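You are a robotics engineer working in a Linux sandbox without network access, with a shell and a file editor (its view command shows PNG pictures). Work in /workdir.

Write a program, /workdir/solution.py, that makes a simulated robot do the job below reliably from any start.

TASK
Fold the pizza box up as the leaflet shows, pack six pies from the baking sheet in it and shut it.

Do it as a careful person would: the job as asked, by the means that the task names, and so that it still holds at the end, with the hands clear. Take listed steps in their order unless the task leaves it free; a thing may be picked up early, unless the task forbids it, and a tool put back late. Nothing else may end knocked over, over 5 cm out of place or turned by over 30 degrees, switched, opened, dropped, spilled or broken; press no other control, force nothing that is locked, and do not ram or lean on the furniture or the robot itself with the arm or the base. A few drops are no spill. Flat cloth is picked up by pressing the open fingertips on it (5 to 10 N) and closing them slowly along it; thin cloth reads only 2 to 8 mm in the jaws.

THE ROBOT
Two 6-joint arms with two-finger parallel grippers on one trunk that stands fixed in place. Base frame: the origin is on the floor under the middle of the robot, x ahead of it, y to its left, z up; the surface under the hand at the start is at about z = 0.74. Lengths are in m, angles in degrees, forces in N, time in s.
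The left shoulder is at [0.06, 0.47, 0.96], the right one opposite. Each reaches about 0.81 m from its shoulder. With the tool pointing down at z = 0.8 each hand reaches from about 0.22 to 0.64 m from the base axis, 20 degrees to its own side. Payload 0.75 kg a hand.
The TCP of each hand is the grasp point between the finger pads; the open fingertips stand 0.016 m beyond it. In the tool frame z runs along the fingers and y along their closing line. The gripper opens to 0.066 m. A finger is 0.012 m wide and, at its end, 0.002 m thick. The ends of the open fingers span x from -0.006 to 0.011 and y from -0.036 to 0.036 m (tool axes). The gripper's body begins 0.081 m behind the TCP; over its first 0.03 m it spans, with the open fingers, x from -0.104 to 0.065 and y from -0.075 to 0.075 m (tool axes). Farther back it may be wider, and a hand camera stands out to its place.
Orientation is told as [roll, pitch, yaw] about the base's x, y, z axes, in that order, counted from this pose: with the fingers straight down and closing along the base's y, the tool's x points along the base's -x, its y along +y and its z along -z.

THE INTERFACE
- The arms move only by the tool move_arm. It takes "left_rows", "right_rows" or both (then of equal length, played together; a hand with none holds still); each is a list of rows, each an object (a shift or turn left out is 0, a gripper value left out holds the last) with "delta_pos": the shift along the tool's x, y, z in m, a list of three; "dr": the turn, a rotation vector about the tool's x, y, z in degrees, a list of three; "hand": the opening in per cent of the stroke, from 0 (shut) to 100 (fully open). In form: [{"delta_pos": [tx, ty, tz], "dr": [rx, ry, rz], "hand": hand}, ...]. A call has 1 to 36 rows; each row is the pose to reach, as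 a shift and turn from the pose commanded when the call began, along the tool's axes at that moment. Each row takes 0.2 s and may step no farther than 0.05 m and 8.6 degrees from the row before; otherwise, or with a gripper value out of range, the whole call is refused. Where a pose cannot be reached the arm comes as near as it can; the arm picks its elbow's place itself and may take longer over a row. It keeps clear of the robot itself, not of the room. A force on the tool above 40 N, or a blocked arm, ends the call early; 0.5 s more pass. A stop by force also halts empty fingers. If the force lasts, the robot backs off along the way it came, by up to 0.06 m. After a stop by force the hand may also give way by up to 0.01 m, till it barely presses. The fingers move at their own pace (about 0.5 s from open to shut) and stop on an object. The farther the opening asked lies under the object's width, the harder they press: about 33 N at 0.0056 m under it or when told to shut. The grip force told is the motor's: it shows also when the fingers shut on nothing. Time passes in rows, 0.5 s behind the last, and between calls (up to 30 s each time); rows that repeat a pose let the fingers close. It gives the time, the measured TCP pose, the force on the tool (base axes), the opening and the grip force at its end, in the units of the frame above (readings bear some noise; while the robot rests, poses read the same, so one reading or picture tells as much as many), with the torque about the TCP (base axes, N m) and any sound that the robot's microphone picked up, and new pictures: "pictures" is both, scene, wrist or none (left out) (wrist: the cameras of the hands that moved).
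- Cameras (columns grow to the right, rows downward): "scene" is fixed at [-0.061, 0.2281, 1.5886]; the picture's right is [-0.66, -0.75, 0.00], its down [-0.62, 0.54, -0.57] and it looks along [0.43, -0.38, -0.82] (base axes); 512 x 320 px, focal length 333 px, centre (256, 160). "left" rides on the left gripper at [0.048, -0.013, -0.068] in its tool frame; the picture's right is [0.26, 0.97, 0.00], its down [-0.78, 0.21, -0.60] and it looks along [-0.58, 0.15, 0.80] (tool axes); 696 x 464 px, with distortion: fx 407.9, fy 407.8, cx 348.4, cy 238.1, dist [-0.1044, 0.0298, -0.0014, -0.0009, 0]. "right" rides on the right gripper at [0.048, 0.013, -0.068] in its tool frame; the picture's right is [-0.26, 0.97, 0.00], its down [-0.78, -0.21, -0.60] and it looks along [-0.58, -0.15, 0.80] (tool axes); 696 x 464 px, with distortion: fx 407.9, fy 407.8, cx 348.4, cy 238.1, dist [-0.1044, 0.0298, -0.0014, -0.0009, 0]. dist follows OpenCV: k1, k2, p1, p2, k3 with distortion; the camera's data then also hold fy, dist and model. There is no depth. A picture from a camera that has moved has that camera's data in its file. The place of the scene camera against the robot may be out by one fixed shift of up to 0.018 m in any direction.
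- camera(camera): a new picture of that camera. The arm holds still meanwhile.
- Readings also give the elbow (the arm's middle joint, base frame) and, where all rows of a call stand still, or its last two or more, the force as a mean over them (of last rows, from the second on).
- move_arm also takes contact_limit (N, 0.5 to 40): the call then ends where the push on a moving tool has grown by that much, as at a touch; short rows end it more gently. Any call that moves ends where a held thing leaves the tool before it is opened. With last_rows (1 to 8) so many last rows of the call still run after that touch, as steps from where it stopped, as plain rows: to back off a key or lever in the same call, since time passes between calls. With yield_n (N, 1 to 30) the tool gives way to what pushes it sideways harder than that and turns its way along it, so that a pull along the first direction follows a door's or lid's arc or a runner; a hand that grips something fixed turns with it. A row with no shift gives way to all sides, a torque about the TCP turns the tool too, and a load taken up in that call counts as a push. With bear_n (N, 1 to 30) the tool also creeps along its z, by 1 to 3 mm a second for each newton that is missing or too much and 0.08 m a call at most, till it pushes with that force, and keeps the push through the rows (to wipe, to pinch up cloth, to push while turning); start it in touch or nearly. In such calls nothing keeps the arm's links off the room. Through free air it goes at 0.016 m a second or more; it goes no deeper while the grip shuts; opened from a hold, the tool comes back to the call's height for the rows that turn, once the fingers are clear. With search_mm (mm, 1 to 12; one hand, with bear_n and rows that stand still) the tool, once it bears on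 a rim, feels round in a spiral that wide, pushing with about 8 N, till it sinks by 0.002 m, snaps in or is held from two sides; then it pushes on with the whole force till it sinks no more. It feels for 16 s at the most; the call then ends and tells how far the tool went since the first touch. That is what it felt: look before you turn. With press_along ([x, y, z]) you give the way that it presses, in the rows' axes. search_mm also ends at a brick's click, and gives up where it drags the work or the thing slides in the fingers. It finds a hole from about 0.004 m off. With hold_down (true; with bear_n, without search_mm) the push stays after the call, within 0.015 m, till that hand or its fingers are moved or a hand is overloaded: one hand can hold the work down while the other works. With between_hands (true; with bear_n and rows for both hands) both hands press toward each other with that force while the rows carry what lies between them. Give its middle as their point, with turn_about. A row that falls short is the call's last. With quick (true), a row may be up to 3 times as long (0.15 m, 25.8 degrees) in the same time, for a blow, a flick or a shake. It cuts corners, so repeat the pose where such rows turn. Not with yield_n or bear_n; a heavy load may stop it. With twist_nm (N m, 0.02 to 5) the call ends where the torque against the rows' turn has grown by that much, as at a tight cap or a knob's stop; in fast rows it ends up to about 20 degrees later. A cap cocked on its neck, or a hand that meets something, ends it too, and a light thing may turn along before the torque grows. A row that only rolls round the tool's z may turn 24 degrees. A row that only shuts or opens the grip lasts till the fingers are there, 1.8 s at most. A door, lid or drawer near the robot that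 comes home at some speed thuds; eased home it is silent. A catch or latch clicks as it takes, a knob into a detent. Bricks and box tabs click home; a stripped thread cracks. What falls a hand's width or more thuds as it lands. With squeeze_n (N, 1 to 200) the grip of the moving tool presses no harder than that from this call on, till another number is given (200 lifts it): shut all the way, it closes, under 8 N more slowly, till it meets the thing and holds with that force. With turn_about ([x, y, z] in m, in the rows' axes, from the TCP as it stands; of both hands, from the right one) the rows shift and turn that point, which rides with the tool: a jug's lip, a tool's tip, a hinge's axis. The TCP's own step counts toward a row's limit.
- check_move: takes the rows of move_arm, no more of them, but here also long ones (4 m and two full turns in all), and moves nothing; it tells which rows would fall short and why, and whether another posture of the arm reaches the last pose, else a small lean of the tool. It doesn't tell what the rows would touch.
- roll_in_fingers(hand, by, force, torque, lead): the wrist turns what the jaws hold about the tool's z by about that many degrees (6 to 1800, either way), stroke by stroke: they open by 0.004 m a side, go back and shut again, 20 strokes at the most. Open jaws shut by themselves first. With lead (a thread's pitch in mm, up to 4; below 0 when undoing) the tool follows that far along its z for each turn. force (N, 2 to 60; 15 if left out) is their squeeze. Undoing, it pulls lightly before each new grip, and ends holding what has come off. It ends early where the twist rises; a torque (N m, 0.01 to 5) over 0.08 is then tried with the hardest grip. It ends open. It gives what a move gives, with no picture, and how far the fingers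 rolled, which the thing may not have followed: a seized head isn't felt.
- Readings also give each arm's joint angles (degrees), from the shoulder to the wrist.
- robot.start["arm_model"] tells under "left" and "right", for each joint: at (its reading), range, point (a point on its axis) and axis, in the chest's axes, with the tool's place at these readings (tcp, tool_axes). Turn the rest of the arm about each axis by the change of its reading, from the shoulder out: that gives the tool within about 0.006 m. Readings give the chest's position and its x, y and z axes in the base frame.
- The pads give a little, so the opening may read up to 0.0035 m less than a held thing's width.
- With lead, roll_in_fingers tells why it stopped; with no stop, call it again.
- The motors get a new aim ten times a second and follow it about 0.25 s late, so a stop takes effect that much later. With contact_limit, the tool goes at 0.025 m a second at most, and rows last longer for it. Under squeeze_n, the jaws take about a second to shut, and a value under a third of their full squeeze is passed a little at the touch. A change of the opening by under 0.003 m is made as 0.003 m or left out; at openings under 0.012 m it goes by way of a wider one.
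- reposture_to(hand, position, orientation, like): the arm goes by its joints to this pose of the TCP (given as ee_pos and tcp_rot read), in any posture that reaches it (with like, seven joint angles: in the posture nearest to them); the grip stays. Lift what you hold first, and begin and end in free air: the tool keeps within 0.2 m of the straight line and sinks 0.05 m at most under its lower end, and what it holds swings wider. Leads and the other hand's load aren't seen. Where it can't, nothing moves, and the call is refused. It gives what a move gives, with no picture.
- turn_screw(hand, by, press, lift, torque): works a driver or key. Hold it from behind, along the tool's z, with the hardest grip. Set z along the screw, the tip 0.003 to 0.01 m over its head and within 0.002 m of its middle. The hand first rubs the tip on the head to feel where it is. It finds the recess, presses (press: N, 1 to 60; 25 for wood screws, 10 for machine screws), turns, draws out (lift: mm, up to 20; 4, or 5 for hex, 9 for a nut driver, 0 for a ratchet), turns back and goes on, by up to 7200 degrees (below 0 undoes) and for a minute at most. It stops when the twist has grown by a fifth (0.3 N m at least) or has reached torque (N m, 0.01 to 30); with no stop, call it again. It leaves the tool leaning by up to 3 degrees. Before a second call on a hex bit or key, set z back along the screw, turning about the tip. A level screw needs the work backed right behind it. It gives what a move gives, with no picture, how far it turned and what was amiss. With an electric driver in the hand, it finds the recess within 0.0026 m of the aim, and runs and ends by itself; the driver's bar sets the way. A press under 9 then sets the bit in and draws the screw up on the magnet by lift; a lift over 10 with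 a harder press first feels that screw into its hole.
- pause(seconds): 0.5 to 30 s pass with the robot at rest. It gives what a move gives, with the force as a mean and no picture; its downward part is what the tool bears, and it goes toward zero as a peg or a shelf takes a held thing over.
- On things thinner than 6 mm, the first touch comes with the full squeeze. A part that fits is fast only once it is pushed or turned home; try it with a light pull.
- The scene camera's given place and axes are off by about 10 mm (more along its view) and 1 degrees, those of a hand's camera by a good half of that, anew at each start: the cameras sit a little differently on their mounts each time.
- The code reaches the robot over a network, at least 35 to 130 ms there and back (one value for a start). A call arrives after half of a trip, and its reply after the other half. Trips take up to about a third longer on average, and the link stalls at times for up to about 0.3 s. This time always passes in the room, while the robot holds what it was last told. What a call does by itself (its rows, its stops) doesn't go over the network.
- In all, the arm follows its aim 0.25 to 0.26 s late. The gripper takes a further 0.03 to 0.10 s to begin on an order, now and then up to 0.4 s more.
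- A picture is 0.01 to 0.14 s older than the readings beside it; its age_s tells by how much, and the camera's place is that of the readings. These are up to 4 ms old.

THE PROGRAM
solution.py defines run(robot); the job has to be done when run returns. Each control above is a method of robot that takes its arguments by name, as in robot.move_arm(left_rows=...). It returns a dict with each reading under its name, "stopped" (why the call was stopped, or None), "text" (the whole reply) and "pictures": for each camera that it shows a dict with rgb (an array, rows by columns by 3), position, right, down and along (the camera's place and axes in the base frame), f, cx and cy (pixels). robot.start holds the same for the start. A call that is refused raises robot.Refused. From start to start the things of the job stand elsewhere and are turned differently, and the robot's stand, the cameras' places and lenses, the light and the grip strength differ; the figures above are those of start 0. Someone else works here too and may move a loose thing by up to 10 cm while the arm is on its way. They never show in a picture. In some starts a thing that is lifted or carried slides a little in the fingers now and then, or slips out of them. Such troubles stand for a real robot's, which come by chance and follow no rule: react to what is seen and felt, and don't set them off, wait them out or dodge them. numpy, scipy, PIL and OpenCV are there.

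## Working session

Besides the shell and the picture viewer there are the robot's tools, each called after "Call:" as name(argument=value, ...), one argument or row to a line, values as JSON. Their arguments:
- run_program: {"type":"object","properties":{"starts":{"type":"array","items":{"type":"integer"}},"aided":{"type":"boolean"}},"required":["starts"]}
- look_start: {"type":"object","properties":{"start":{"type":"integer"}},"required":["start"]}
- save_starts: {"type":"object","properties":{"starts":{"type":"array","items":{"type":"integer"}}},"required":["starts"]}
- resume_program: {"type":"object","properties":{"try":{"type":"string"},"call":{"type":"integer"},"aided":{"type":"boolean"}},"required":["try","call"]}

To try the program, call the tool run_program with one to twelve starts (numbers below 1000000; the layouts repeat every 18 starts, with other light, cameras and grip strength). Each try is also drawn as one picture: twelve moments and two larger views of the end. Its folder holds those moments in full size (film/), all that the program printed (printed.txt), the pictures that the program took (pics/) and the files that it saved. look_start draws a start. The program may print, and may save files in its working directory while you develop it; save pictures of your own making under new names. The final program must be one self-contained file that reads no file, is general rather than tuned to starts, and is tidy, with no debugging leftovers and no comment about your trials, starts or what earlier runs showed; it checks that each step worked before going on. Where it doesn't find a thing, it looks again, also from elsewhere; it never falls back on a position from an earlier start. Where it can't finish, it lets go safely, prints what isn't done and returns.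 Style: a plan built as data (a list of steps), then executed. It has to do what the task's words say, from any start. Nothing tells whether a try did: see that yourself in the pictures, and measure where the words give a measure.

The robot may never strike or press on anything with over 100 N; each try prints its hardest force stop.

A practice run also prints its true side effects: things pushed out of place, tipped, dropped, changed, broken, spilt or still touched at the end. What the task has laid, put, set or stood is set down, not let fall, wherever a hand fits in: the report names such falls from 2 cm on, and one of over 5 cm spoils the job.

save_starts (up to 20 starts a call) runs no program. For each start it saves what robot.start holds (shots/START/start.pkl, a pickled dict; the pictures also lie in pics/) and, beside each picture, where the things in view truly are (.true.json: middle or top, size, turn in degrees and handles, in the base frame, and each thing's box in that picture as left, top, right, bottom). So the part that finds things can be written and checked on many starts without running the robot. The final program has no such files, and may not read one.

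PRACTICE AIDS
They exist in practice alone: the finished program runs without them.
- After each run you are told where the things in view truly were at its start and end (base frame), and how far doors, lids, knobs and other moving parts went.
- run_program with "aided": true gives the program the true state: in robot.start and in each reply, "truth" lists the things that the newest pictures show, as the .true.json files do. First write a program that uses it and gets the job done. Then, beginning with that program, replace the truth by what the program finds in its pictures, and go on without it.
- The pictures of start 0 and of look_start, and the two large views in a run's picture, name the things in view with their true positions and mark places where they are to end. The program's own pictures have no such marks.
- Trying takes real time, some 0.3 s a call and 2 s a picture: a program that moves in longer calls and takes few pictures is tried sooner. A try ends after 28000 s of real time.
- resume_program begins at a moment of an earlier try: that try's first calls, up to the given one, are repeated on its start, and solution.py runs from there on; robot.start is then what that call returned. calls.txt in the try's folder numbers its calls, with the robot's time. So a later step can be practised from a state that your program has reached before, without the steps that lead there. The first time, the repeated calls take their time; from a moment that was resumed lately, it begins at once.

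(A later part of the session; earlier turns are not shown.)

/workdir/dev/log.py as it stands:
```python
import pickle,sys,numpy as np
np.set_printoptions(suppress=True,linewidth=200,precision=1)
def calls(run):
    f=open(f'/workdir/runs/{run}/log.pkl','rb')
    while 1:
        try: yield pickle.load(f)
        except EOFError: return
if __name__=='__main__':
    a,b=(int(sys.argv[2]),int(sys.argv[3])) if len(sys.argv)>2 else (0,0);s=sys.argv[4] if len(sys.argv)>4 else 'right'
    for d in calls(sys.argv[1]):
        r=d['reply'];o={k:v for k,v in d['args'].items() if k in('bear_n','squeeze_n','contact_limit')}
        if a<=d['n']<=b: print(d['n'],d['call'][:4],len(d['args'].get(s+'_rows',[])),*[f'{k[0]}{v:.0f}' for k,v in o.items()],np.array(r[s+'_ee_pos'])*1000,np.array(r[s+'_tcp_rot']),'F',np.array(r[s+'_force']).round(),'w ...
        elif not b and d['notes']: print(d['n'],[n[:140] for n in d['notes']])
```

```bash
cd /workdir; head -c 29000 src/d_job.py
```

```text
# ------------------------------------------------------------------ the job

ON_TABLE = dict(z=1.5, roll=.3, pitch=.3)
STRAY = dict(x=23, y=45, yaw=10)
CREASES = {     # where a flap is pinched along its crease, and the way the camera looks meanwhile
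    'far side': (60, Y), 'near side': (70, Y), 'top': (0, X), 'front': (0, X), 'flap': (0, X),
    'far wing': (25, -Y), 'near wing': (-40, -Y)}
PINCHES = {     # the force of that pinch, the pull inward, and how far the flap lags; a hard pinch breaks the top's other crease
    'top': (5.5, 5, 8), 'front': (16, 5, 0), 'flap': (15, 7, -6)}

ROLL = [    # the inner fingertip out from the front crease and its height, the opening, and the push
    [(-24, 63, 60, 1), (-49, 56, 60, 3), (-49, 47, 60, 9), (-48, 39, 58, 9)],
    [(-48, 36, 44, 6), (-64, 28, 38, 5), (-60, 18, 31, 3)]]

SWEEPS = {      # the resting fingertip's place; the jaws' bearing and opening going in and coming back; the ear's angle after it
    'in': ((88.5, 86), [(47, 66), (30, 52), (0, 34), (-43, 20), (-43, 8)], [(-43, 50)], 72),
    'square': ((45, 66), [(26, 66), (14, 48), (14, 36), (30, 22), (46, 20)], [(30, 24), (16, 46)], 90)}

LIFT = [    # angles of the back wall, the lid and its flap, and how long they are held
    (30, 0, 85, 0), (60, 0, 75, 0), (90, 6, 58, 10), (50, 20, 70, 0), (30, 68, 58, 8), (26, 24, 95, 0), (22, 20, 114, 1)]

SHUT = [    # angles of the back wall and the lid, the fingertip's place across and along the lid, and the hand's swing about it
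    (15, 15, -70, 165, 0), (25, 22, -70, 165, 0), (40, 28, -75, 150, 0), (60, 42, -85, 120, 0), (68, 50, -87, 95, 0),
    (68, 50, -87, 95, 42), (68, 50, -46, 95, 42), (76, 57, -46, 92, 42), (82, 64, -46, 88, 42), (82, 64, -78, 88, 42)]
BEHIND_LID = hand_at(400, -560, 1050, -60)
HIGH_UP = [(340, -400, 1090, 90, 20), (280, -200, 1050, 0, 20)]

SLOTS = [(-57, -39), (57, -39), (0, -60), (57, 41), (-57, 41), (0, 19)]     # the pies' places in the box
RELAYS = [np.array([x, y]) for x in range(340, 450, 20) for y in range(-90, 60, 20)]
PIE_VIEWS = [('left', (340, 260, 1090, -90, 20)), ('left', (280, 20, 1040, 0, 5)), ('left', (280, 260, 1090, -90, 5)),
             ('right', HIGH_UP[0]), ('right', HIGH_UP[1]), ('right', (280, -100, 1090, -45, 5))]
PIE_GRIP, PIE_SQUEEZE = 10, 4      # the fingertips' height above the table, and their force
TILTS = {'right': (0, 16, -14), 'left': (0, 12, 22, 30, 37, -12)}
PALM = [(x, s * y, -97) for x, y in ((61, 20), (25, 75), (-25, 75), (-108, 20)) for s in (1, -1)]
PLANK = [160, 833]                  # how far forward and how high the robot's body reaches


def astride(C, sign, inset, height, lean, width=STROKE):
    """The hand with one fingertip so far short of C's origin, and the other one out along C's x."""
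    return C @ shift(-inset, 0, height) @ turn(Y, -lean) @ shift(width / 2) @ turn(Z, 90 * sign) @ DOWN


class Job:
    def __init__(self, robot):
        self.robot, self.left, self.right = robot, Arm(robot, 'left'), Arm(robot, 'right')
        self.box = self.table = self.station = self.grasp = None
        self.slips = dict.fromkeys(CREASES, 0)

    # -------------------------------------------------------------- looking

    def survey(self):
        """Find the blank, and with it how the arms and their cameras truly stand."""
        self.left.swing(PARK['left'])
        for _ in range(3):
            series = []
            for arm in (self.right, self.left):
                series.append([])
                for place in SURVEY[arm.side]:
                    arm.swing(hand_at(*place))
                    series[-1].append(View(arm, arm.shoot()))
                arm.swing(PARK[arm.side])
            self.box = calibrate(series)
            if self.box:
                self.table = self.box['z']
                return
        raise Trouble('the blank was not found')

    def locate(self, views, hinges):
        """Fit the box to the pictures, starting from what is known. Gives the share of its lines that fit, and the box."""
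        known = dict(self.box, z=self.table, roll=0, pitch=0)
        hinges = {**{name: 8 for name in list(PANELS)[1:] if abs(known[name]) > 8}, **hinges}
        spread, results = dict(x=10, y=10, yaw=3, **hinges), []
        rough = climb(views, known, spread)
        for start in [known, rough] + [climb(views, dict(rough, x=rough['x'] + x, y=rough['y'] + y), dict(spread, x=1, y=1))
                                       for x, y in ((0, 8), (0, -8), (8, 0), (-8, 0))]:
            box, share, _ = fit(views, start, start, dict(spread, **ON_TABLE))
            results.append((share + 2 * np.mean([view.overlap(box) for view in views]), share, box))
        _, share, box = max(results, key=lambda result: result[0])
        return share, dict(box, **{name: max(box[name], 0.) for name in hinges if 'ear' not in name})

    def look(self, place, hinges={}):
        """Bring the box's place and its angles up to date with a picture from place(), a pose that follows the box."""
        for sought in range(3):
            self.right.swing(place())
            view = View(self.right, self.right.shoot())
            share, box = self.locate([view], hinges)
            report(self, view, box, share, hinges)     # DEV
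            if apart(box_pose(box), self.level())[0] < 20 and (share > .5 or sought):
                self.box = box
                return view
            self.find_box(hinges)
        raise Trouble('the box is not found')

    def find_box(self, hinges):
        """Seek the box all round its last place, with pictures from high up."""
        views, known = [], dict(self.box, z=self.table, roll=0, pitch=0)
        for place in HIGH_UP:
            self.right.swing(hand_at(*place))
            views.append(View(self.right, self.right.shoot()))
        steps = np.arange(-125, 126, 25)
        starts = search(views[0], known, known['x'] + steps, known['y'] + steps, known['yaw'] + np.arange(-40, 41, 10))
        self.box = max((climb(views, start, dict(x=20, y=20, yaw=8, **hinges)) for start in starts),
                       key=lambda box: sum(view.overlap(box) for view in views))
        share, self.box = self.locate(views, hinges)
        report(self, views[-1], self.box, share, hinges)     # DEV

    def level(self):
        return box_pose(dict(self.box, z=self.table, roll=0, pitch=0))

    def overview(self, end, hinges={}):
        """Look along the box toward its front (end 1) or its back (-1)."""
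        return self.look(lambda: self.level() @ hand_at(0, -20 * end, 165, 90 * end), hinges)

    def crease(self, name, along=0.):
        """A frame on the table under a crease of a panel lying flat: x points out over the flap."""
        panel = PANELS[name]
        F = frames(dict(self.box, z=self.table, roll=0, pitch=0))[panel.parent]
        out = F[:3, :3] @ panel.out
        return shift(*carry(F, panel.middle + along * panel.axis - 1.5 * Z)) @ turn(Z, np.degrees(np.arctan2(out[1], out[0])))

    def edge(self, name):
        """How far out and how high the end of a flap stands from its crease."""
        if name == 'front':
            return self.profile(name, 'top', 1.5) + [1.5, -1.5]
        end = 'lip' if name == 'top' else name
        return self.profile(name, end, PANELS[end].length, 0) - [0, 1.5]

    def profile(self, crease, name, along, face=-1.5, **angles):
        """How far out from a crease and how high a point of a panel is, so far along its outer face."""
        panel, F = PANELS[name], frames(dict(self.box, z=self.table, roll=0, pitch=0, **angles))[name]
        return carry(inv(self.crease(crease)) @ F, panel.middle + panel.out * along + face * Z)[[0, 2]]

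    # -------------------------------------------------------------- folding with one hand

    def over(self, name, height, lean=0., inset=7., width=STROKE):
        """The right hand open above a flap, one fingertip inside the crease; and which finger that is."""
        along, way = CREASES[name]
        C = self.crease(name, along)
        sign = np.sign(C[:3, 1] @ box_pose(self.box)[:3, :3] @ way)
        return astride(C, sign, inset, height, lean, width), sign

    def inspect(self, name):
        """Look at a flap from above; from inside its crease if it is steep, so that its edge shows against the table."""
        inset = 70 if self.box[name] > 65 and name != 'top' else 7
        self.look(lambda: self.over(name, 125, 0, inset)[0], {name: 4})

    def bent(self, name, angle, held=False):
        """Note that a crease has been bent that far: it keeps about six tenths of it."""
        self.box[name] = max(self.box[name], .6 * angle - 9 * (not held))

    def pry(self, name):
        """Hold the card down inside the crease, pinch the flap's end lightly, and roll the hand over the fingertip."""
        arm, C, sign = self.right, self.crease(name), self.over(name, 0)[1]
        (out, high), axis, inward, start = self.edge(name), C[:3, 1], -C[:3, 0], self.box[name]
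        low = high < 6 or start < 28 and name not in ('top', 'front')
        lean, roll = -1.7 * low, min(52, 86 - start)
        squeeze, pull, give = PINCHES.get(name, (16.5, 9, -6))
        squeeze *= 1 + .12 * min(self.slips[name], 2)
        clear = max(4 + np.hypot(out, high * low), self.profile(name, 'lip', 47)[0] - 3 if name == 'front' else 0)
        inset = min(12, STROKE - clear)
        width, shut = inset + clear, inset + out - 18
        arm.travel([self.over(name, height, lean, inset - aside, width)[0]
                    for height, aside in ((110, 5), (60, 5), (22, 2))], width)
        arm.settle(self.over(name, 6, lean, inset, width)[0], width, step=8, within=1.5)
        arm.press(21, 3 * inward)
        going = arm.bear(21, [(shift(*(clear - out) / 2 * min(t, 1) * inward), shut) for t in 2 * ramp(8)], 3 * inward, squeeze_n=5.5)
        show(self, name, 'close')     # DEV
        if going and low:       # down to the table, where the outer fingertip has the whole edge to hold
            dip = np.degrees(((arm.finger(-sign) - arm.finger(sign))[2] + 3.3) / arm.width)
            going = arm.bear(21, [(about(arm.finger(sign), axis, max(dip, 0)), None)] * 3, 5 * inward, squeeze_n=4)
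        marks = [mark for mark in (0, 3, 6, 9, 12, 15, 19, 24, 30, 37, 44) if mark < roll - 3] + [roll]
        for before, after in zip(marks, marks[1:]):
            drag = inward * (1.2 * (before > 18) if name == 'top' else .8 * (pull > 5 and start < 20 and after < 35))
            steps = [(shift(*drag * t) @ about(arm.finger(sign), axis, (before - after) * t), None) for t in ramp(2 + (after > 24))]
            limit = squeeze + 1.5 - 11.5 * np.sin(np.radians(before)) if before else 8.5     # leaning adds to the pinch
            if not (going and arm.bear(22, steps, (pull if start < 20 else 5) * inward, squeeze_n=max(min(squeeze, limit), 5.5))):
                break
            if VERBOSE > 100: show(self, name, 'r')     # DEV
            if arm.width < shut + 2 and start < 12:
                self.slips[name] += 1
                self.box[name] = max(start, .6 * (start + before) - 9)
                break
            self.bent(name, start + after - give)
        else:
            arm.read(self.robot.pause(seconds=10))
            self.bent(name, start + roll - give, True)
        show(self, name, 'roll')     # DEV
        self.let_go(C, sign)

    def let_go(self, C, sign):
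        """Open the jaws and right the hand while the flap springs back, then leave inward and upward."""
        arm = self.right
        lean = np.degrees(np.arcsin(arm.pose[:3, 2] @ C[:3, 0]))
        arm.bear(10, [(shift(*-2 * sign * arm.pose[:3, 1]), arm.width + 3.5)] * 4, squeeze_n=200)
        arm.pivot(10, sign, C[:3, 1], max(lean - 12, 0), min(arm.width + 26, STROKE))
        arm.ease([(shift(*(10 * Z - 3 * C[:3, 0]) * t), None) for t in ramp(3)])
        arm.rise(100)

    def overbend(self, name, goal):
        """Hold the card down well inside the crease, and push the flap over with the other finger."""
        arm, C, sign = self.right, self.crease(name), self.over(name, 0)[1]
        out, lean = self.edge(name)[0], 42
        inset = min(STROKE - out - 5, norm(self.edge(name)) * (.86 if name == 'top' else 1.06))
        width = min(inset + out + 8, STROKE)
        angle = min(goal, 105 + 60 * inset / norm(self.edge(name)))     # as far as the finger has a lever
        arm.travel([self.over(name, height, 0, inset, width)[0] for height in (100, 60, 22)], width)
        arm.settle(self.over(name, 6, 2, inset, width)[0], width, step=8)
        arm.press(17)
        show(self, name, 'press')     # DEV
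        arm.pivot(17, sign, -C[:3, 1], 10, inset + 6)
        arm.pivot(17, sign, -C[:3, 1], lean - 12)
        show(self, name, 'lean')     # DEV
        for _ in range(5):
            out, _, high = carry(inv(C), arm.finger(-sign)) - 1.5 * Z
            slant = np.radians(180 - min(angle + 8, goal) - 9 * (name == 'top'))
            gap = (out * np.sin(slant) + high * np.cos(slant) - 1.5) / np.sin(slant + np.radians(lean))
            if gap < 1.5 or arm.width < 9:
                break
            arm.pivot(17, sign, Z, 0, max(arm.width - np.clip(gap, 3.2, 13), 6))
            show(self, name, 'over')     # DEV
        arm.read(self.robot.pause(seconds=12))
        self.bent(name, angle, True)
        arm.pivot(17, sign, Z, 0, inset + 12)
        arm.pivot(17, sign, C[:3, 1], lean - 8)
        show(self, name, 'back')     # DEV
        arm.ease([(shift(z=8 * t), None) for t in ramp(3)])
        arm.rise(90)

    def raise_flap(self, name, rest, goal=None):
        """Bend a flap up from flat, and on to the goal if there is one, till it springs back no farther than to rest."""
        bends = 0
        for _ in range(16):
            self.inspect(name)
            if self.box[name] > rest - 2 * max(bends - 1, 0):
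                return
            if self.fetch_box():
                self.inspect(name)
            if goal is None or self.box[name] < 41:
                self.pry(name)
            else:
                self.overbend(name, goal + 3 * max(bends - 1, 0))
                bends += 1
        raise Trouble(f'the {name} does not stay up')

    def gripping(self, name, point, lift=0., way=Y):
        """The right hand coming down on a standing panel, its fingertips at a point of it."""
        F = frames(self.box)[name]
        across = F[:3, 2]
        down = unit(across * across[2] - Z)
        T = pose(np.c_[np.cross(across, down), across, down], carry(F, point) - lift * down)
        return T if T[:3, 0] @ way < 0 else T @ turn(Z, 180)

    def take_side(self, name, along, height):
        """Take a side between the fingers so high above its crease, and set it upright as they close."""
        arm, spot = self.right, np.sign(PANELS[name].middle[0]) * (PANELS[name].at + height) * X + along * Y
        out, self.box[name] = 9 * self.crease(name)[:3, 0], 94
        arm.swing(shift(*out) @ self.gripping(name, spot, 90))
        arm.travel([shift(*out) @ self.gripping(name, spot, lift) for lift in (70, 0)], 44)
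        arm.travel([self.gripping(name, spot)] * 4, 0, squeeze_n=200)
        show(self, name, 'take')     # DEV
        self.box[name] = 88

    def leave_side(self):
        self.right.nudge([(shift(), 26)] * 3)
        self.right.rise(70)

    def move_box(self, x, y, yaw):
        """Take the box by its far side and set it at that place, unless it stands there."""
        self.station = dict(x=x, y=y, yaw=yaw)
        for _ in range(5):
            self.inspect('far side')
            motion = box_pose(dict(self.box, **self.station)) @ inv(box_pose(self.box))
            far, turned = apart(motion @ self.level(), self.level())
            if far < 12 and turned < 3.5:
                return
            self.take_side('far side', -40, 25)
            self.right.travel([motion @ self.right.pose], step=15, angle=3)
            self.box.update(self.station)
            self.leave_side()
        raise Trouble('the box does not move to its place')

    def fetch_box(self):
        """Bring the box back if it has strayed from where it is worked on. True if it had."""
        if self.station is None:
            return self.fetch_blank()
        strayed = any(abs(self.box[key] - self.station[key]) > limit for key, limit in STRAY.items())
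        if strayed:
            self.move_box(**self.station)
        return strayed

    def fetch_blank(self):
        """Slide the flat blank nearer under two fingertips if its far side is hard to reach. True if it was."""
        arm = self.right
        for slid in range(3):
            q = arm.posture(self.over('far side', 125)[0])
            if q is not None and q[2] > 48:
                return slid > 0
            spot = self.level() @ hand_at(-30, -70, 0, 90)
            way = np.array([min(420 - self.box['x'], 0), min(-260 - self.box['y'], 0), 0])
            arm.swing(shift(z=90) @ spot)
            arm.travel([shift(z=height) @ spot for height in (40, 6)], STROKE, step=12)
            arm.press(14)
            arm.bear(14, [(shift(*way * t), None) for t in ramp(30)])
            arm.ease([(shift(z=12 * t), None) for t in ramp(3)])
            arm.rise(90)
            self.find_box({})
        raise Trouble('the blank does not slide into reach')

    def fold_ear(self, name, sweep):
        """Hold the base down with one fingertip, and sweep the ear in with the other finger."""
        arm, (x, y), path, back, due = self.right, *SWEEPS[sweep]
        sx, sy = np.sign(PANELS[name].middle[:2])
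        self.overview(sy)
        for _ in range(3):
            if self.fetch_box():
                self.overview(sy)
            C = self.level() @ shift(x * sx - 1.5, y * sy) @ turn(Z, 90 * sy - path[0][0] * sx * sy)
            arm.travel([astride(C, -sy, 0, height, 4) for height in (110, 55, 22)], STROKE)
            arm.settle(astride(C, -sy, 0, 6, 4), STROKE, step=8)
            arm.press(19)
            show(self, name, 'press')     # DEV
            for (before, _), (after, width) in zip(path + back, path[1:] + back):
                arm.pivot(19, -sy, sx * sy * Z, before - after, width)
                show(self, name, 'turn')     # DEV
                if (after, width) == path[-1]:
                    arm.read(self.robot.pause(seconds=10))
            inward = self.level()[:3, :3] @ [-sx * max(x - 68, 0), -3 * sy, 0]     # clear of the side, which would cling
            arm.ease([(shift(z=12 * t), None) for t in ramp(3)] + [(shift(*12 * Z + inward * t), None) for t in ramp(3)])
            arm.rise(100)
            self.box[name] = due
            self.overview(sy, {name: 8})
            if self.box[name] > due - 15:
                return
        raise Trouble(f'the {name} does not stay in')

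    def roll_over(self):
        """Draw the front wall upright by its inner wall, and press that down over the ears."""
        arm = self.right

        def follow(before, stops, further):
            for after in np.array(stops) - [further, 0, 0, 0]:
                path = [before + (after - before) * t for t in ramp(8)]
                path = [(astride(C, sign, -out, high, 0, width), width, -force * Z) for out, high, width, force in path]
                if not arm.follow(path, step=4, squeeze_n=200) and after[1] < 30:
                    arm.follow(path[-1:], step=4, squeeze_n=200)
                show(self, 'front', 'roll')     # DEV
                before = after
            return before

        for attempt in range(3):
            for name in ('far side', 'near side'):
                self.take_side(name, 40, 18)
                self.leave_side()
            self.inspect('front')
            C, sign = self.crease('front'), self.over('front', 0)[1]
            here = np.array([self.profile('front', 'lip', 17)[0] + 12, 65, 60, 0])
            arm.travel([astride(C, sign, -here[0] - 6, 115, 0, 60)], 60)
            arm.settle(astride(C, sign, -here[0], 65, 0, 60))
            for further in (0, 9, 18):      # where the box has slid along, the fingertip has too short a lever
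                here = follow(here, [(-40, 57, 60, 2)] + ROLL[0][1:] if further else ROLL[0], further)
                height = arm.pose[2, 3] - self.table
                if height < 44:
                    break
            if height < 47 or attempt == 2:
                follow(here, ROLL[1], further)
                return
            arm.rise(80, STROKE)

    def lock_front(self):
        """Pinch the inner wall against the front wall, and rock the hand till the tabs have clicked into their slots."""
        arm, C = self.right, self.crease('front')
        arm.clicks = 0

        def rock(change, lift, width, count, **options):
            tips = arm.pose[:3, 3]
            arm.nudge([(shift(z=lift * t) @ about(tips, C[:3, 1], -change * t), width) for t in ramp(count)], **options)
            show(self, 'front', 'rock')     # DEV

        for height in (20, 14, 24, 14, 18):
            arm.nudge([(shift(), 0)] * 5, squeeze_n=200)
            show(self, 'front', 'shut')     # DEV
            for change in (6, 6, -6, -6, -6, -5, 5, 6):      # the tabs scrape over the base
                if arm.width > 12:
                    rock(change, 0, 0, 3)
            for squeeze in (11, 18, 7):
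                for change, lift in ((0, 0), (5, -1.5), (5, -1.5), (-10, 0)):
                    if arm.width < 12 and arm.clicks < 2:
                        rock(change, lift, 0, 5, squeeze_n=squeeze)
            arm.nudge([(shift(), width) for width in (16, 20, 24, 28, 32)], squeeze_n=200)
            rock(-np.degrees(np.arcsin(arm.pose[:3, 2] @ C[:3, 0])), self.table + height - arm.pose[2, 3], None, 4)
            if arm.clicks:
                self.box.update(front=90, top=81, lip=98)
                self.box['x'], self.box['y'] = carry(self.level(), [0, carry(inv(self.level()), arm.pose[:3, 3])[1] - 103, 0])[:2]
                return arm.rise(90)
        arm.nudge([(shift(*-20 * t * C[:3, 0]), 32 + 34 * t) for t in ramp(5)])
        raise Trouble('the tabs of the front wall have not clicked home')

    # -------------------------------------------------------------- the lid

    def hold_box(self):
        """The left hand takes the near side, so that the box stays down."""
        arm, B = self.left, self.level()
        for tilt in range(46, 60, 3):
            T = B @ hand_at(-101.6, 52, 39, -90, -tilt)
            q = arm.posture(T)
            if q is not None and q[2] > 36:
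                break
        arm.swing(shift(z=70) @ T @ shift(z=-40))
        arm.travel([shift(z=20) @ T @ shift(z=-40)], 40)
        arm.settle(T, 40, step=12)
        arm.travel([T] * 4, 0, squeeze_n=200)
        arm.press(17)
        print('   hold', tilt, carry(inv(B), arm.pose[:3, 3]), arm.width, arm.force)     # DEV

    def free_box(self):
        arm = self.left
        arm.bear(3, [STILL] * 5)
        back = -arm.pose[:3, 2]
        arm.ease([(shift(), 30)] * 3 + [(shift(*(back * 60 + Z * 40) * t), None) for t in ramp(4)])
        arm.rise(60)
        arm.swing(PARK['left'])

    def lift_lid(self):
        """Lift the lid by its flap, and bend first the back wall's crease and then the lid's."""
        arm, spot = self.right, (45, -372, 0)
        before = np.array([self.box['back'], self.box['lid'], 92.])
        self.box['flap'] = 92
        above, T = (self.gripping('flap', spot, lift, X) for lift in (80, 0))
        arm.swing(above)
        arm.travel([above], 44)
        arm.settle(T, 44)
        arm.travel([T] * 6, 0, squeeze_n=14)
        held = inv(frames(self.box)['flap']) @ shift(*-2 * self.level()[:3, 1]) @ T
        for *angles, wait in LIFT:
            path = [dict(self.box, **dict(zip(('back', 'lid', 'flap'), before + (angles - before) * t))) for t in ramp(10)]
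            if not arm.travel([frames(box)['flap'] @ held for box in path], step=12, angle=3) and arm.width < .8:
                break
            if wait:
                arm.read(self.robot.pause(seconds=wait))
            before = np.array(angles)
            lidshow(self, angles)     # DEV
        arm.travel([arm.goal] * 3, 24, squeeze_n=200)
        arm.travel([shift(z=50) @ arm.goal @ shift(z=-75)], step=10)
        arm.rise(60)
        self.box.update(back=19, lid=25, flap=100)
        lidshow(self, 'free')     # DEV

    def raise_back(self):
        """Break the creases of the back wall and of the lid, which then stays half open."""
        for _ in range(3):
            self.inspect('flap')
            self.hold_box()
            self.lift_lid()
            self.free_box()
            self.look_inside()
            if self.box['back'] > 11 and self.box['lid'] > 8:
                return
        raise Trouble('the back wall does not stay up')

    def look_inside(self):
        return self.look(lambda: self.level() @ hand_at(-80, 20, 220, 0, 10), {'back': 8, 'lid': 8})

    def on_lid(self, back, lid, x, along, swing):
        """The open hand with one fingertip on the lid's outside, swung about it so far toward the near wing."""
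        F, lean = frames(dict(self.box, back=back, lid=lid))['lid'], np.clip(132 - back - lid, 4, 50)
        under = np.sin(np.radians(max(105 - back - lid - lean, 0))) * (203 - along)
        hand = self.level()[:3, :3] @ rot(X, lean) @ rot(-Y, .35 * swing) @ rot(Z, 90 - swing) @ DOWN[:3, :3]
        return pose(hand, carry(F, [x, -157.3 - along, -4 - under])) @ shift(y=STROKE / 2)

    def swing_lid(self):
        """Bring the lid over with one fingertip, and fold the near wing in with the other finger as it comes to the wall."""
        arm, stops = self.right, np.array(SHUT, float)
        arm.swing(BEHIND_LID)
        arm.swing(self.on_lid(*stops[0]) @ shift(z=-90))
        for before, after in zip(stops[[0, *range(len(stops) - 1)]], stops):
            arm.follow([(self.on_lid(*before + (after - before) * t), STROKE, None) for t in ramp(6)], step=10, angle=4, squeeze_n=200)
            lidshow(self, after)     # DEV

    def lower_lid(self):
        arm = self.right
        arm.travel([shift(z=-38) @ arm.goal], step=5)
        for force in (4, 8):
            arm.bear(force, [STILL] * 6)
        lidshow(self, 'down')     # DEV
        arm.ease([(shift(z=10 * t), None) for t in ramp(5)])
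        arm.rise(100)
        self.box.update({'back': 87, 'lid': 83, 'flap': 92, 'near wing': 90, 'far wing': 90})

    def press_lid(self):
        """Press the lid home at its front edge, and see that it stays there with its wings and flap inside."""
        arm, height = self.right, np.inf
        for _ in range(4):
            view = self.overview(1, {'lid': 8})
            if height < 56 and self.box['back'] + self.box['lid'] > 168:
                break
            spot = self.level() @ hand_at(0, 70, 0)
            arm.swing(shift(z=130) @ spot)
            arm.travel([shift(z=100) @ spot], 0)
            arm.travel([shift(z=58) @ spot], step=5)
            arm.press(6)
            height = arm.pose[2, 3] - self.table
            lidshow(self, 'press')     # DEV
            arm.ease([(shift(z=12 * t), None) for t in ramp(12)])
            arm.rise(70)
            self.box.update(back=90, lid=90)
        else:
            raise Trouble('the lid does not stay down')
        for name in ('near wing', 'far wing', 'flap'):
            print('   out?', name, view.overlap(dict(self.box, **{name: 15})) - view.overlap(self.box))     # DEV
            if view.overlap(dict(self.box, **{name: 15})) > view.overlap(self.box) + .01:
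                raise Trouble(f'the {name} is left outside')

    # -------------------------------------------------------------- the pies

    def stance(self, arm, spot, tilt, others=()):
        """A way for a hand that leans so far to hold a pie at a spot, clear of other pies and of the robot's body; or None."""
        bearing = np.degrees(np.arctan2(*(spot - arm.points[0, :2])[::-1]))
        for off in (0, 25, -25, 50, -50, 75, -75):
            T = hand_at(*spot, self.table + PIE_GRIP, bearing + off, -tilt)
            fingers = carry(T, [(0, 38, -12), (0, -38, -12)])[:, :2]
            clear = (norm(np.maximum(carry(T, PALM)[:, ::2] - PLANK, 0), axis=1).min() > 32
                     and all(norm(fingers - pie, axis=1).min() > 38 for pie in others if norm(pie - spot) > 30)
                     and not any(self.in_box(finger, 114) for finger in fingers))
            if clear and all((q := arm.posture(shift(z=lift) @ T)) is not None and q[2] > 34 for lift in (0, 75)):
                return T

    def tilt_for(self, arm, spots, others=()):
        """The least lean with which a hand can carry a pie level between these spots, or None."""
        return next((tilt for tilt in TILTS[arm.side]
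                     if all(self.stance(arm, spot, tilt, others) is not None for spot in spots)), None)

    def in_box(self, spot, reach=100):
        return abs(carry(inv(self.level()), [*spot, 0])[:2]).max() < reach

    def find_pies(self, count):
      
```

```bash
cd /workdir; tail -c +29001 src/d_job.py; cat src/z_dev.py; cat build.sh; cat exp/e1.py
```

```text
  """Look from one place after another till so many pies have been seen outside the box."""
        pies = []
        for side, place in PIE_VIEWS:
            arm = getattr(self, side)
            arm.swing(hand_at(*place))
            for pie in View(arm, arm.shoot()).pies(self.table + PIE_TOP):
                if not self.in_box(pie) and all(norm(pie - other) > 35 for other in pies):
                    pies.append(pie)
            arm.swing(PARK[side])
            if len(pies) >= count:
                break
        pieshow(self, arm, pies)     # DEV
        return sorted(pies, key=lambda pie: norm(pie - self.right.points[0, :2]))

    def take_pie(self, arm, spot, tilt, others):
        """Lift the pie that lies at about that spot. False if it is not there or does not stay in the hand."""
        T = self.stance(arm, spot, tilt, others)
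        arm.swing(shift(z=75) @ T)
        for _ in range(3):
            arm.travel([shift(z=50) @ T], STROKE)
            seen = sorted(View(arm, arm.shoot()).pies(self.table + PIE_TOP), key=lambda pie: norm(pie - T[:2, 3]))
            pieshow(self, arm, seen[:1])     # DEV
            if not seen or norm(seen[0] - spot) > 16:
                return False
            off = seen[0] - T[:2, 3]
            T = shift(*off) @ T
            if norm(off) < 9:
                break
        arm.settle(shift(z=26) @ T, step=12)
        arm.settle(T, step=8)
        arm.nudge([(shift(), 0)] * 8, squeeze_n=PIE_SQUEEZE)
        pieshow(self, arm, 'grip')     # DEV
        self.grasp = arm.pose[2, 3] - self.table
        if arm.width > 30 and arm.travel([shift(z=45) @ T], step=12) and arm.width > 30:
            return True
        arm.rise(40, STROKE, squeeze_n=200)
        return False

    def put_pie(self, arm, T, over):
        """Carry the pie, so far above the table, to T, and set it down there. False if it is lost on the way."""
        low = shift(z=self.table + self.grasp + 1.5 - T[2, 3]) @ T
        here = shift(z=low[2, 3] + over - arm.goal[2, 3]) @ arm.goal
        held = (arm.travel([between(here, shift(z=over) @ low, .15), shift(z=over) @ low], step=20)
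                and arm.settle(shift(z=28) @ low, step=12) and arm.settle(low, step=8))
        pieshow(self, arm, 'put')     # DEV
        arm.nudge([(shift(), 59)] * 5, squeeze_n=200)
        arm.rise(80)
        return held

    def relay(self, pie, spots, others):
        """The left hand sets a pie where the right one reaches it. Gives that spot, or None."""
        for spot in spots:
            tilt = self.tilt_for(self.left, [pie, spot], others)
            if tilt is not None and self.tilt_for(self.right, [spot], others) is not None:
                self.right.swing(PARK['right'])
                done = (self.take_pie(self.left, pie, tilt, others)
                        and self.put_pie(self.left, self.stance(self.left, spot, tilt, others), 42))
                self.left.swing(PARK['left'])
                return spot if done else None
        raise Trouble('a pie is out of reach')

    def packed(self):
        """Where pies lie in the box, in its own frame."""
        pies = [pie for pie in self.look_inside().pies(self.table + PIE_TOP) if self.in_box(pie)]
        pieshow(self, self.right, pies)     # DEV
        return [carry(inv(self.level()), [*pie, 0])[:2] for pie in pies]

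    def free_slot(self, inside):
        """The next place in the box with room for a pie and the fingers; any other if a stray pie is in the way."""
        def room(slot):
            return min([1] + [max(norm((other - slot) / [52, 66]), abs(other - slot)[0] / 50) for other in inside])
        return max(SLOTS + [(x, y) for y in range(-60, 51, 10) for x in range(-63, 64, 9)], key=room)

    def pack(self):
        """Bring the pies into the box one by one, and count them there."""
        waiting, sheet, vacated = [], [], []
        for _ in range(18):
            inside = self.packed()
            if len(inside) >= 6:
                return
            if not waiting:
                self.right.swing(PARK['right'])
                waiting = self.find_pies(6 - len(inside))
                sheet += waiting
                vacated = [spot for spot in vacated if all(norm(spot - pie) > 70 for pie in waiting)]
                if not waiting:
                    continue
            pie = waiting.pop(0)
            if self.tilt_for(self.right, [pie], waiting) is None:
                room = lambda spot: min(norm(spot - sheet, axis=1).min() - 64, carry(inv(self.level()), [*spot, 0])[1] - 108)
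                pie = self.relay(pie, vacated + sorted(RELAYS, key=room, reverse=True), waiting)
            else:
                vacated.append(pie)
            slot = self.free_slot(inside)
            tilt = pie is not None and self.tilt_for(self.right, [pie], waiting)
            if pie is None or not (self.take_pie(self.right, pie, tilt, waiting)
                                   and self.put_pie(self.right, self.level() @ hand_at(*slot, 0, 0, -tilt), 68)):
                waiting = []
        raise Trouble('not all six pies are in the box')

    # -------------------------------------------------------------- the plan

    def withdraw(self):
        """Open both hands and take them up and out of the way."""
        for arm in (self.right, self.left):
            with suppress(Trouble, self.robot.Refused):
                if apart(arm.pose, PARK[arm.side])[0] > 40:
                    arm.nudge([(shift(), arm.width + 25)] * 3, squeeze_n=200)
                    arm.rise(np.clip(930 - arm.pose[2, 3], 1, 120))
                    arm.swing(PARK[arm.side])

    def do(self, step, *details):
        """Carry out a step. One that begins with a look of its own gets a second go."""
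        try:
            getattr(self, step)(*details)
        except (Trouble, self.robot.Refused) as trouble:
            print('   again:', trouble)     # DEV
            if step not in ('raise_flap', 'move_box', 'fold_ear', 'raise_back', 'pack', 'press_lid'):
                raise
            self.withdraw()
            self.find_box({})
            if step != 'press_lid':
                self.fetch_box()
            getattr(self, step)(*details)


WALLS, WING, PACKING = (398, -320, 1), (415, -320, 2), (400, -235, 0)      # where the box stands for the work

PLAN = [
    ('survey',),
    ('fetch_blank',),
    ('raise_flap', 'far side', 87, 153),
    ('move_box', *WALLS),
    ('raise_flap', 'near side', 87, 153),
    ('fold_ear', 'far back ear', 'in'),
    ('fold_ear', 'near back ear', 'in'),
    ('fold_ear', 'far front ear', 'in'),
    ('fold_ear', 'near front ear', 'in'),
    ('move_box', *WALLS),
    ('raise_flap', 'top', 65, 120),
    ('raise_flap', 'front', 50),
    ('roll_over',),
    ('lock_front',),
    ('move_box', *WALLS),
    ('raise_flap', 'far wing', 95, 168),
    ('move_box', *WING),
    ('raise_flap', 'near wing', 51),
    ('move_box', *PACKING),
    ('raise_flap', 'flap', 97, 173),
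    ('fold_ear', 'far back ear', 'square'),
    ('fold_ear', 'near back ear', 'square'),
    ('move_box', *PACKING),
    ('raise_back',),
    ('pack',),
    ('move_box', *PACKING),
    ('hold_box',),
    ('swing_lid',),
    ('free_box',),
    ('lower_lid',),
    ('press_lid',),
    ('withdraw',)]


def run(robot):
    job = Job(robot)
    for index, step in enumerate(PLAN):
        try:
            job.do(*step)
        except Exception as trouble:
            job.withdraw()
            print(f'Stopped: {trouble}. Not done:', ', '.join(' '.join(map(str, rest[:2])) for rest in PLAN[index:]))
            return
    print('The box is folded, packed and shut.')


# ---- development only
import pickle, time
np.set_printoptions(suppress=True,linewidth=200,precision=1)
NAMES={'left side':'far side','right side':'near side','left front ear':'far front ear','right front ear':'near front ear','left back ear':'far back ear','right back ear':'near back ear','front wall':'front','wall top':'top','inner wall':'lip','back wall':'back','lid':'lid','lid flap':'flap','left lid wing':'far wing','right lid wing':'near wing'}
def truth(r):
    o={}
    for t in r.get('truth',[]):
        if t['name']=='pizza box': o.update(x=t['centre'][0]*1000,y=t['centre'][1]*1000,z=t['centre'][2]*1000-1.5,yaw=t['yaw']%360-180,tilt=t['tilt'])
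        elif 'now' in t: o[NAMES[t['name'][10:]]]=t['now']
    return o
SHOTS=[]
_shoot=Arm.shoot
def _logged(s,*a):
    shot=_shoot(s,*a)
    pickle.dump(dict(reply=s.reply,side=s.side,offsets=s.offsets,mount=s.mount,white=s.white,box=dict(JOB[0].box) if JOB and JOB[0].box else None),open('shot%03d.pkl'%len(SHOTS),'wb'));SHOTS.append(0)
    return shot
Arm.shoot=_logged
import builtins
def print(*a,**k):
    with open('out.txt','a') as o: builtins.print(*a,file=o,**k)
JOB=[];VERBOSE=0;QUIET=0;WATCH=[]
def report(job,view,box,share,hinges):
    t=truth(view.arm.reply)
    d=np.array([box[k]-t[k] for k in('x','y','z','yaw')]) if 'x' in t else ''
    if not QUIET or share<.5: print(f" look{len(SHOTS)-1} sh{share:.2f} ov{view.overlap(box):.2f} at {box['x']:.0f},{box['y']:.0f},{box['yaw']:.0f} err{d}",*[f"{k}={box[k]:.0f}/{t.get(k)}" for k in hinges])
def show(job,name,tag,A=None):
    A=A or job.right;t=truth(A.reply);b=dict(job.box,**{k:t[k] for k in('x','y','yaw') if k in t})
    keep=job.box;job.box=b;C=job.crease(name);job.box=keep
    T=inv(C)@A.pose;a,o=sorted((carry(inv(C),A.finger(s)) for s in(1,-1)),key=lambda p:p[0])
    print(f"   {tag} in {a[0]:.0f},{a[2]:.1f} out {o[0]:.0f},{o[2]:.1f} l{np.degrees(np.arctan2(T[0,2],-T[2,2])):.0f} F{A.force[0]:.0f},{A.force[1]:.0f},{A.force[2]:.0f} w{A.width:.0f} g{A.grip:.0f} d{b['x']-keep['x']:.0f},{b['y']-keep['y']:.0f},{t.get('yaw',0)-keep['yaw']:.0f} {'t%.0f '%t['tilt'] if t.get('tilt') else ''}a{t.get(name)}",*[f"{k}={t.get(k)}" for k in WATCH],(A.reply['stopped'] or '')[30:60])
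class Counted:
    def __init__(s,robot,n): s.robot,s.n,s.start,s.Refused=robot,n,robot.start,robot.Refused
    def __getattr__(s,k):
        def f(**a):
            s.n+=1;r=getattr(s.robot,k)(**a)
            known=('t:','left_','right_','chest','stops so far','left joints allow','right joints allow')
            notes=[l for l in r['text'].split('\n') if l and not l.startswith(known)]
            with open('log.pkl','ab') as o: pickle.dump(dict(n=s.n,call=k,args=a,notes=notes,reply={k:v for k,v in r.items() if k not in('pictures',)},cmd={A.side:A.command for A in (JOB[0].left,JOB[0].right)} if JOB else None),o)
            if notes and VERBOSE and notes!=['taken']: print('   #',s.n,' | '.join(notes)[:VERBOSE])
            return r
        return f
def play(robot,plan,state=None):
    d=pickle.load(open(state,'rb')) if state else {'n':0}
    if state:
        robot.start.setdefault('arm_model',d['start']['arm_model']);robot.start['pictures']=d['start']['pictures']
    R=Counted(robot,d['n']);job=Job(R);JOB.append(job)
    if state:
        job.__dict__.update(d['job'])
        for A in (job.left,job.right): A.__dict__.update(d[A.side])
    for step,*args in plan:
        print('==',step if isinstance(step,str) else step.__name__,*args,'@',R.n,time.strftime('%H:%M'))
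        f=(lambda *a:job.do(step,*a)) if isinstance(step,str) else lambda *a:step(job,*a)
        try: f(*args)
        except (Trouble,robot.Refused) as e: print('TROUBLE',e);builtins.print('TROUBLE',e,R.n);break
        pickle.dump(dict(n=R.n,start=d.get('start',robot.start),job={k:v for k,v in job.__dict__.items() if k not in('robot','left','right')},
            **{A.side:{k:v for k,v in A.__dict__.items() if k!='robot'} for A in(job.left,job.right)}),open(f'state{R.n}.pkl','wb'))
    print('== end @',R.n)
def watch(job,*a): WATCH[:]=a

def known(job,*names):
    """take the box from the truth"""
    job.right.shoot(job.right.width);t=truth(job.right.reply)
    job.box.update({k:t[k] for k in ('yaw',)+names if k in t},x=t['x']+1.5,y=t['y']+3)
    print('   known',{k:round(v) for k,v in t.items()})
def lidshow(job,tag,A=None):
    A=A or job.right;t=truth(job.robot.camera(camera='scene'));t.update(truth(A.reply))
    print('  ',tag,'tip',carry(inv(job.level()),A.pose[:3,3]).round(),'F',A.force.round(),f'w{A.width:.0f}',*[f'{k}={t[k]:.0f}' for k in('x','y','yaw','tilt','back','lid','flap','far wing','near wing') if k in t],(A.reply['stopped'] or '')[30:60])
def pieshow(job,A,pies):
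    T=np.array([t['centre'] for t in A.reply.get('truth',[]) if t['name']=='pie']).reshape(-1,3)*1000
    if isinstance(pies,str):
        p=A.pose[:3,3];d=(T[norm(T-p,axis=1).argmin()]-p).round(1) if len(T) else ''
        print('   ',pies,A.side,p.round(),f'w{A.width:.1f} g{A.grip:.1f}',d,(A.reply['stopped'] or '')[30:60])
    else: print('    pies',*[(str((p-T[norm(T[:,:2]-p,axis=1).argmin(),:2]).round()) if len(T) else str(p.round())) for p in pies])
#!/bin/sh
# build.sh [experiment.py] : solution.py with the development helpers
cd /workdir; cat src/[a-y]_*.py src/z_dev.py "$@" > solution.py; python3 -c "import ast;ast.parse(open('solution.py').read())"
def run(robot):
    global VERBOSE,QUIET
    VERBOSE=70
    play(robot,PLAN)
```

```bash
cd /workdir; cp -r src src_ctx13; cat dev/st.py; grep -n '^==' runs/077_start19/out.txt; python3 dev/st.py 077_start19 roll_over lock_front | head -120
```

```text
# truth at the end of each plan step / per call: st.py RUN a b
from lib import *
from log import calls
import re
run=sys.argv[1];txt=open(f'/workdir/runs/{run}/out.txt').read()
marks={m[1]:int(m[2]) for m in re.finditer(r'== (.*) @ (\d+)',txt)}
a,b=(int(x) if x.isdigit() else [v for k,v in marks.items() if k.startswith(x)][0] for x in sys.argv[2:4])
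A=Arm(Fake(pickle.load(open(f'/workdir/shots/{int(run.split("start")[1])%18}/start.pkl','rb'))),'right')
A.offsets=pickle.load(open(sorted(glob.glob(f'/workdir/runs/{run}/state*.pkl'))[0],'rb'))['right']['offsets'];t={};last=''
print(run,a,b)
for d in calls(run):
    t.update(truth(d['reply']))
    if a<d['n']<=b and 'right_ee_pos' in d['reply']:
        A.read(d['reply']);B=inv(shift(t['x'],t['y'],740)@turn(Z,t['yaw']));i,o=sorted((carry(B,A.finger(s)) for s in(1,-1)),key=lambda p:p[1])
        s=f"in{i[1]-106.6:.0f},{i[2]:.0f} out{o[1]-106.6:.0f},{o[2]:.0f} z{A.force[2]:.0f} g{A.grip:.0f} y{t['y']:.0f} {'T%.0f '%t['tilt'] if t['tilt']>1 else ''}W{t['front']:.0f}/{t['top']:.0f}/{t['lip']:.0f} E{t['far front ear']:.0f},{t['near front ear']:.0f} S{t['far side']:.0f},{t['near side']:.0f}"
        print(d['n'],s,*[n[17:50] if n.startswith('stop') else n[:20] for n in d['notes'] if n!='taken'])
1:== survey @ 0 19:41
3:== fetch_blank @ 29 19:42
4:== raise_flap far side 87 153 @ 29 19:42
29:== move_box 398 -320 1 @ 120 19:47
33:== raise_flap near side 87 153 @ 130 19:48
63:== fold_ear far back ear in @ 242 19:53
76:== fold_ear near back ear in @ 272 19:54
87:== fold_ear far front ear in @ 296 19:56
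97:== fold_ear near front ear in @ 318 19:57
106:== move_box 398 -320 1 @ 336 19:58
108:== raise_flap top 65 120 @ 338 19:58
124:== raise_flap front 50 @ 431 20:03
132:== roll_over @ 484 20:06
147:== lock_front @ 510 20:07
220:== end @ 586
077_start19 484 510
485 in-63,102 out-62,105 z0 g0 y-369 W50/64/1 E77,78 S77,78
486 in-62,17 out-62,19 z2 g0 y-369 W50/64/1 E77,78 S77,78
487 in-62,23 out-62,23 z-4 g33 y-366 W49/64/1 E89,78 S92,78
488 in-62,22 out-62,24 z-0 g0 y-366 W48/64/1 E88,77 S92,78
489 in-63,87 out-63,89 z-3 g0 y-366 W48/64/1 E88,77 S92,78
490 in-67,107 out-67,104 z-2 g0 y-366 W48/64/1 E88,77 S92,78
491 in-65,21 out-65,18 z2 g0 y-366 W48/64/1 E88,77 S92,78
492 in-66,19 out-66,19 z2 g33 y-365 W48/64/1 E87,89 S92,92
493 in-66,20 out-65,18 z2 g0 y-365 W48/64/1 E87,88 S92,92
494 in-67,86 out-66,84 z-3 g0 y-365 W48/64/1 E87,88 S90,92
495 in10,119 out36,119 z0 g0 y-365 W48/64/1 E87,88 S90,92
496 in-10,119 out56,119 z1 g0 y-365 W48/64/1 E87,88 S90,92
497 in46,114 out106,114 z-0 g0 y-365 W48/64/1 E87,88 S90,92
498 in42,66 out102,65 z3 g0 y-365 W48/64/1 E87,88 S90,92
499 in41,63 out101,63 z-2 g0 y-365 W48/64/1 E87,88 S90,92
500 in6,65 out66,65 z-1 g0 y-390 W59/85/2 E87,89 S89,92
501 in-14,56 out46,57 z-1 g0 y-394 W75/95/2 E88,89 S89,92
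502 in-17,52 out44,51 z27 g1 y-394 W76/91/17 E89,89 S90,92
503 in-17,44 out41,44 z24 g0 y-394 W81/59/69 E89,89 S90,92
504 in-17,58 out44,58 z-2 g0 y-394 W56/77/36 E88,89 S90,92
505 in-26,55 out35,56 z-3 g0 y-394 W51/74/33 E87,88 S90,92
506 in-23,43 out38,42 z4 g1 y-399 W44/75/33 E86,88 S89,92
507 in-11,34 out47,34 z3 g1 y-409 W31/75/33 E83,88 S89,92
508 in3,32 out48,31 z1 g0 y-421 W28/76/33 E82,88 S88,92
509 in14,24 out53,24 z3 g0 y-448 W19/76/33 E76,87 S88,92
510 in26,16 out56,16 z4 g1 y-456 W10/76/33 E68,83 S88,91
```

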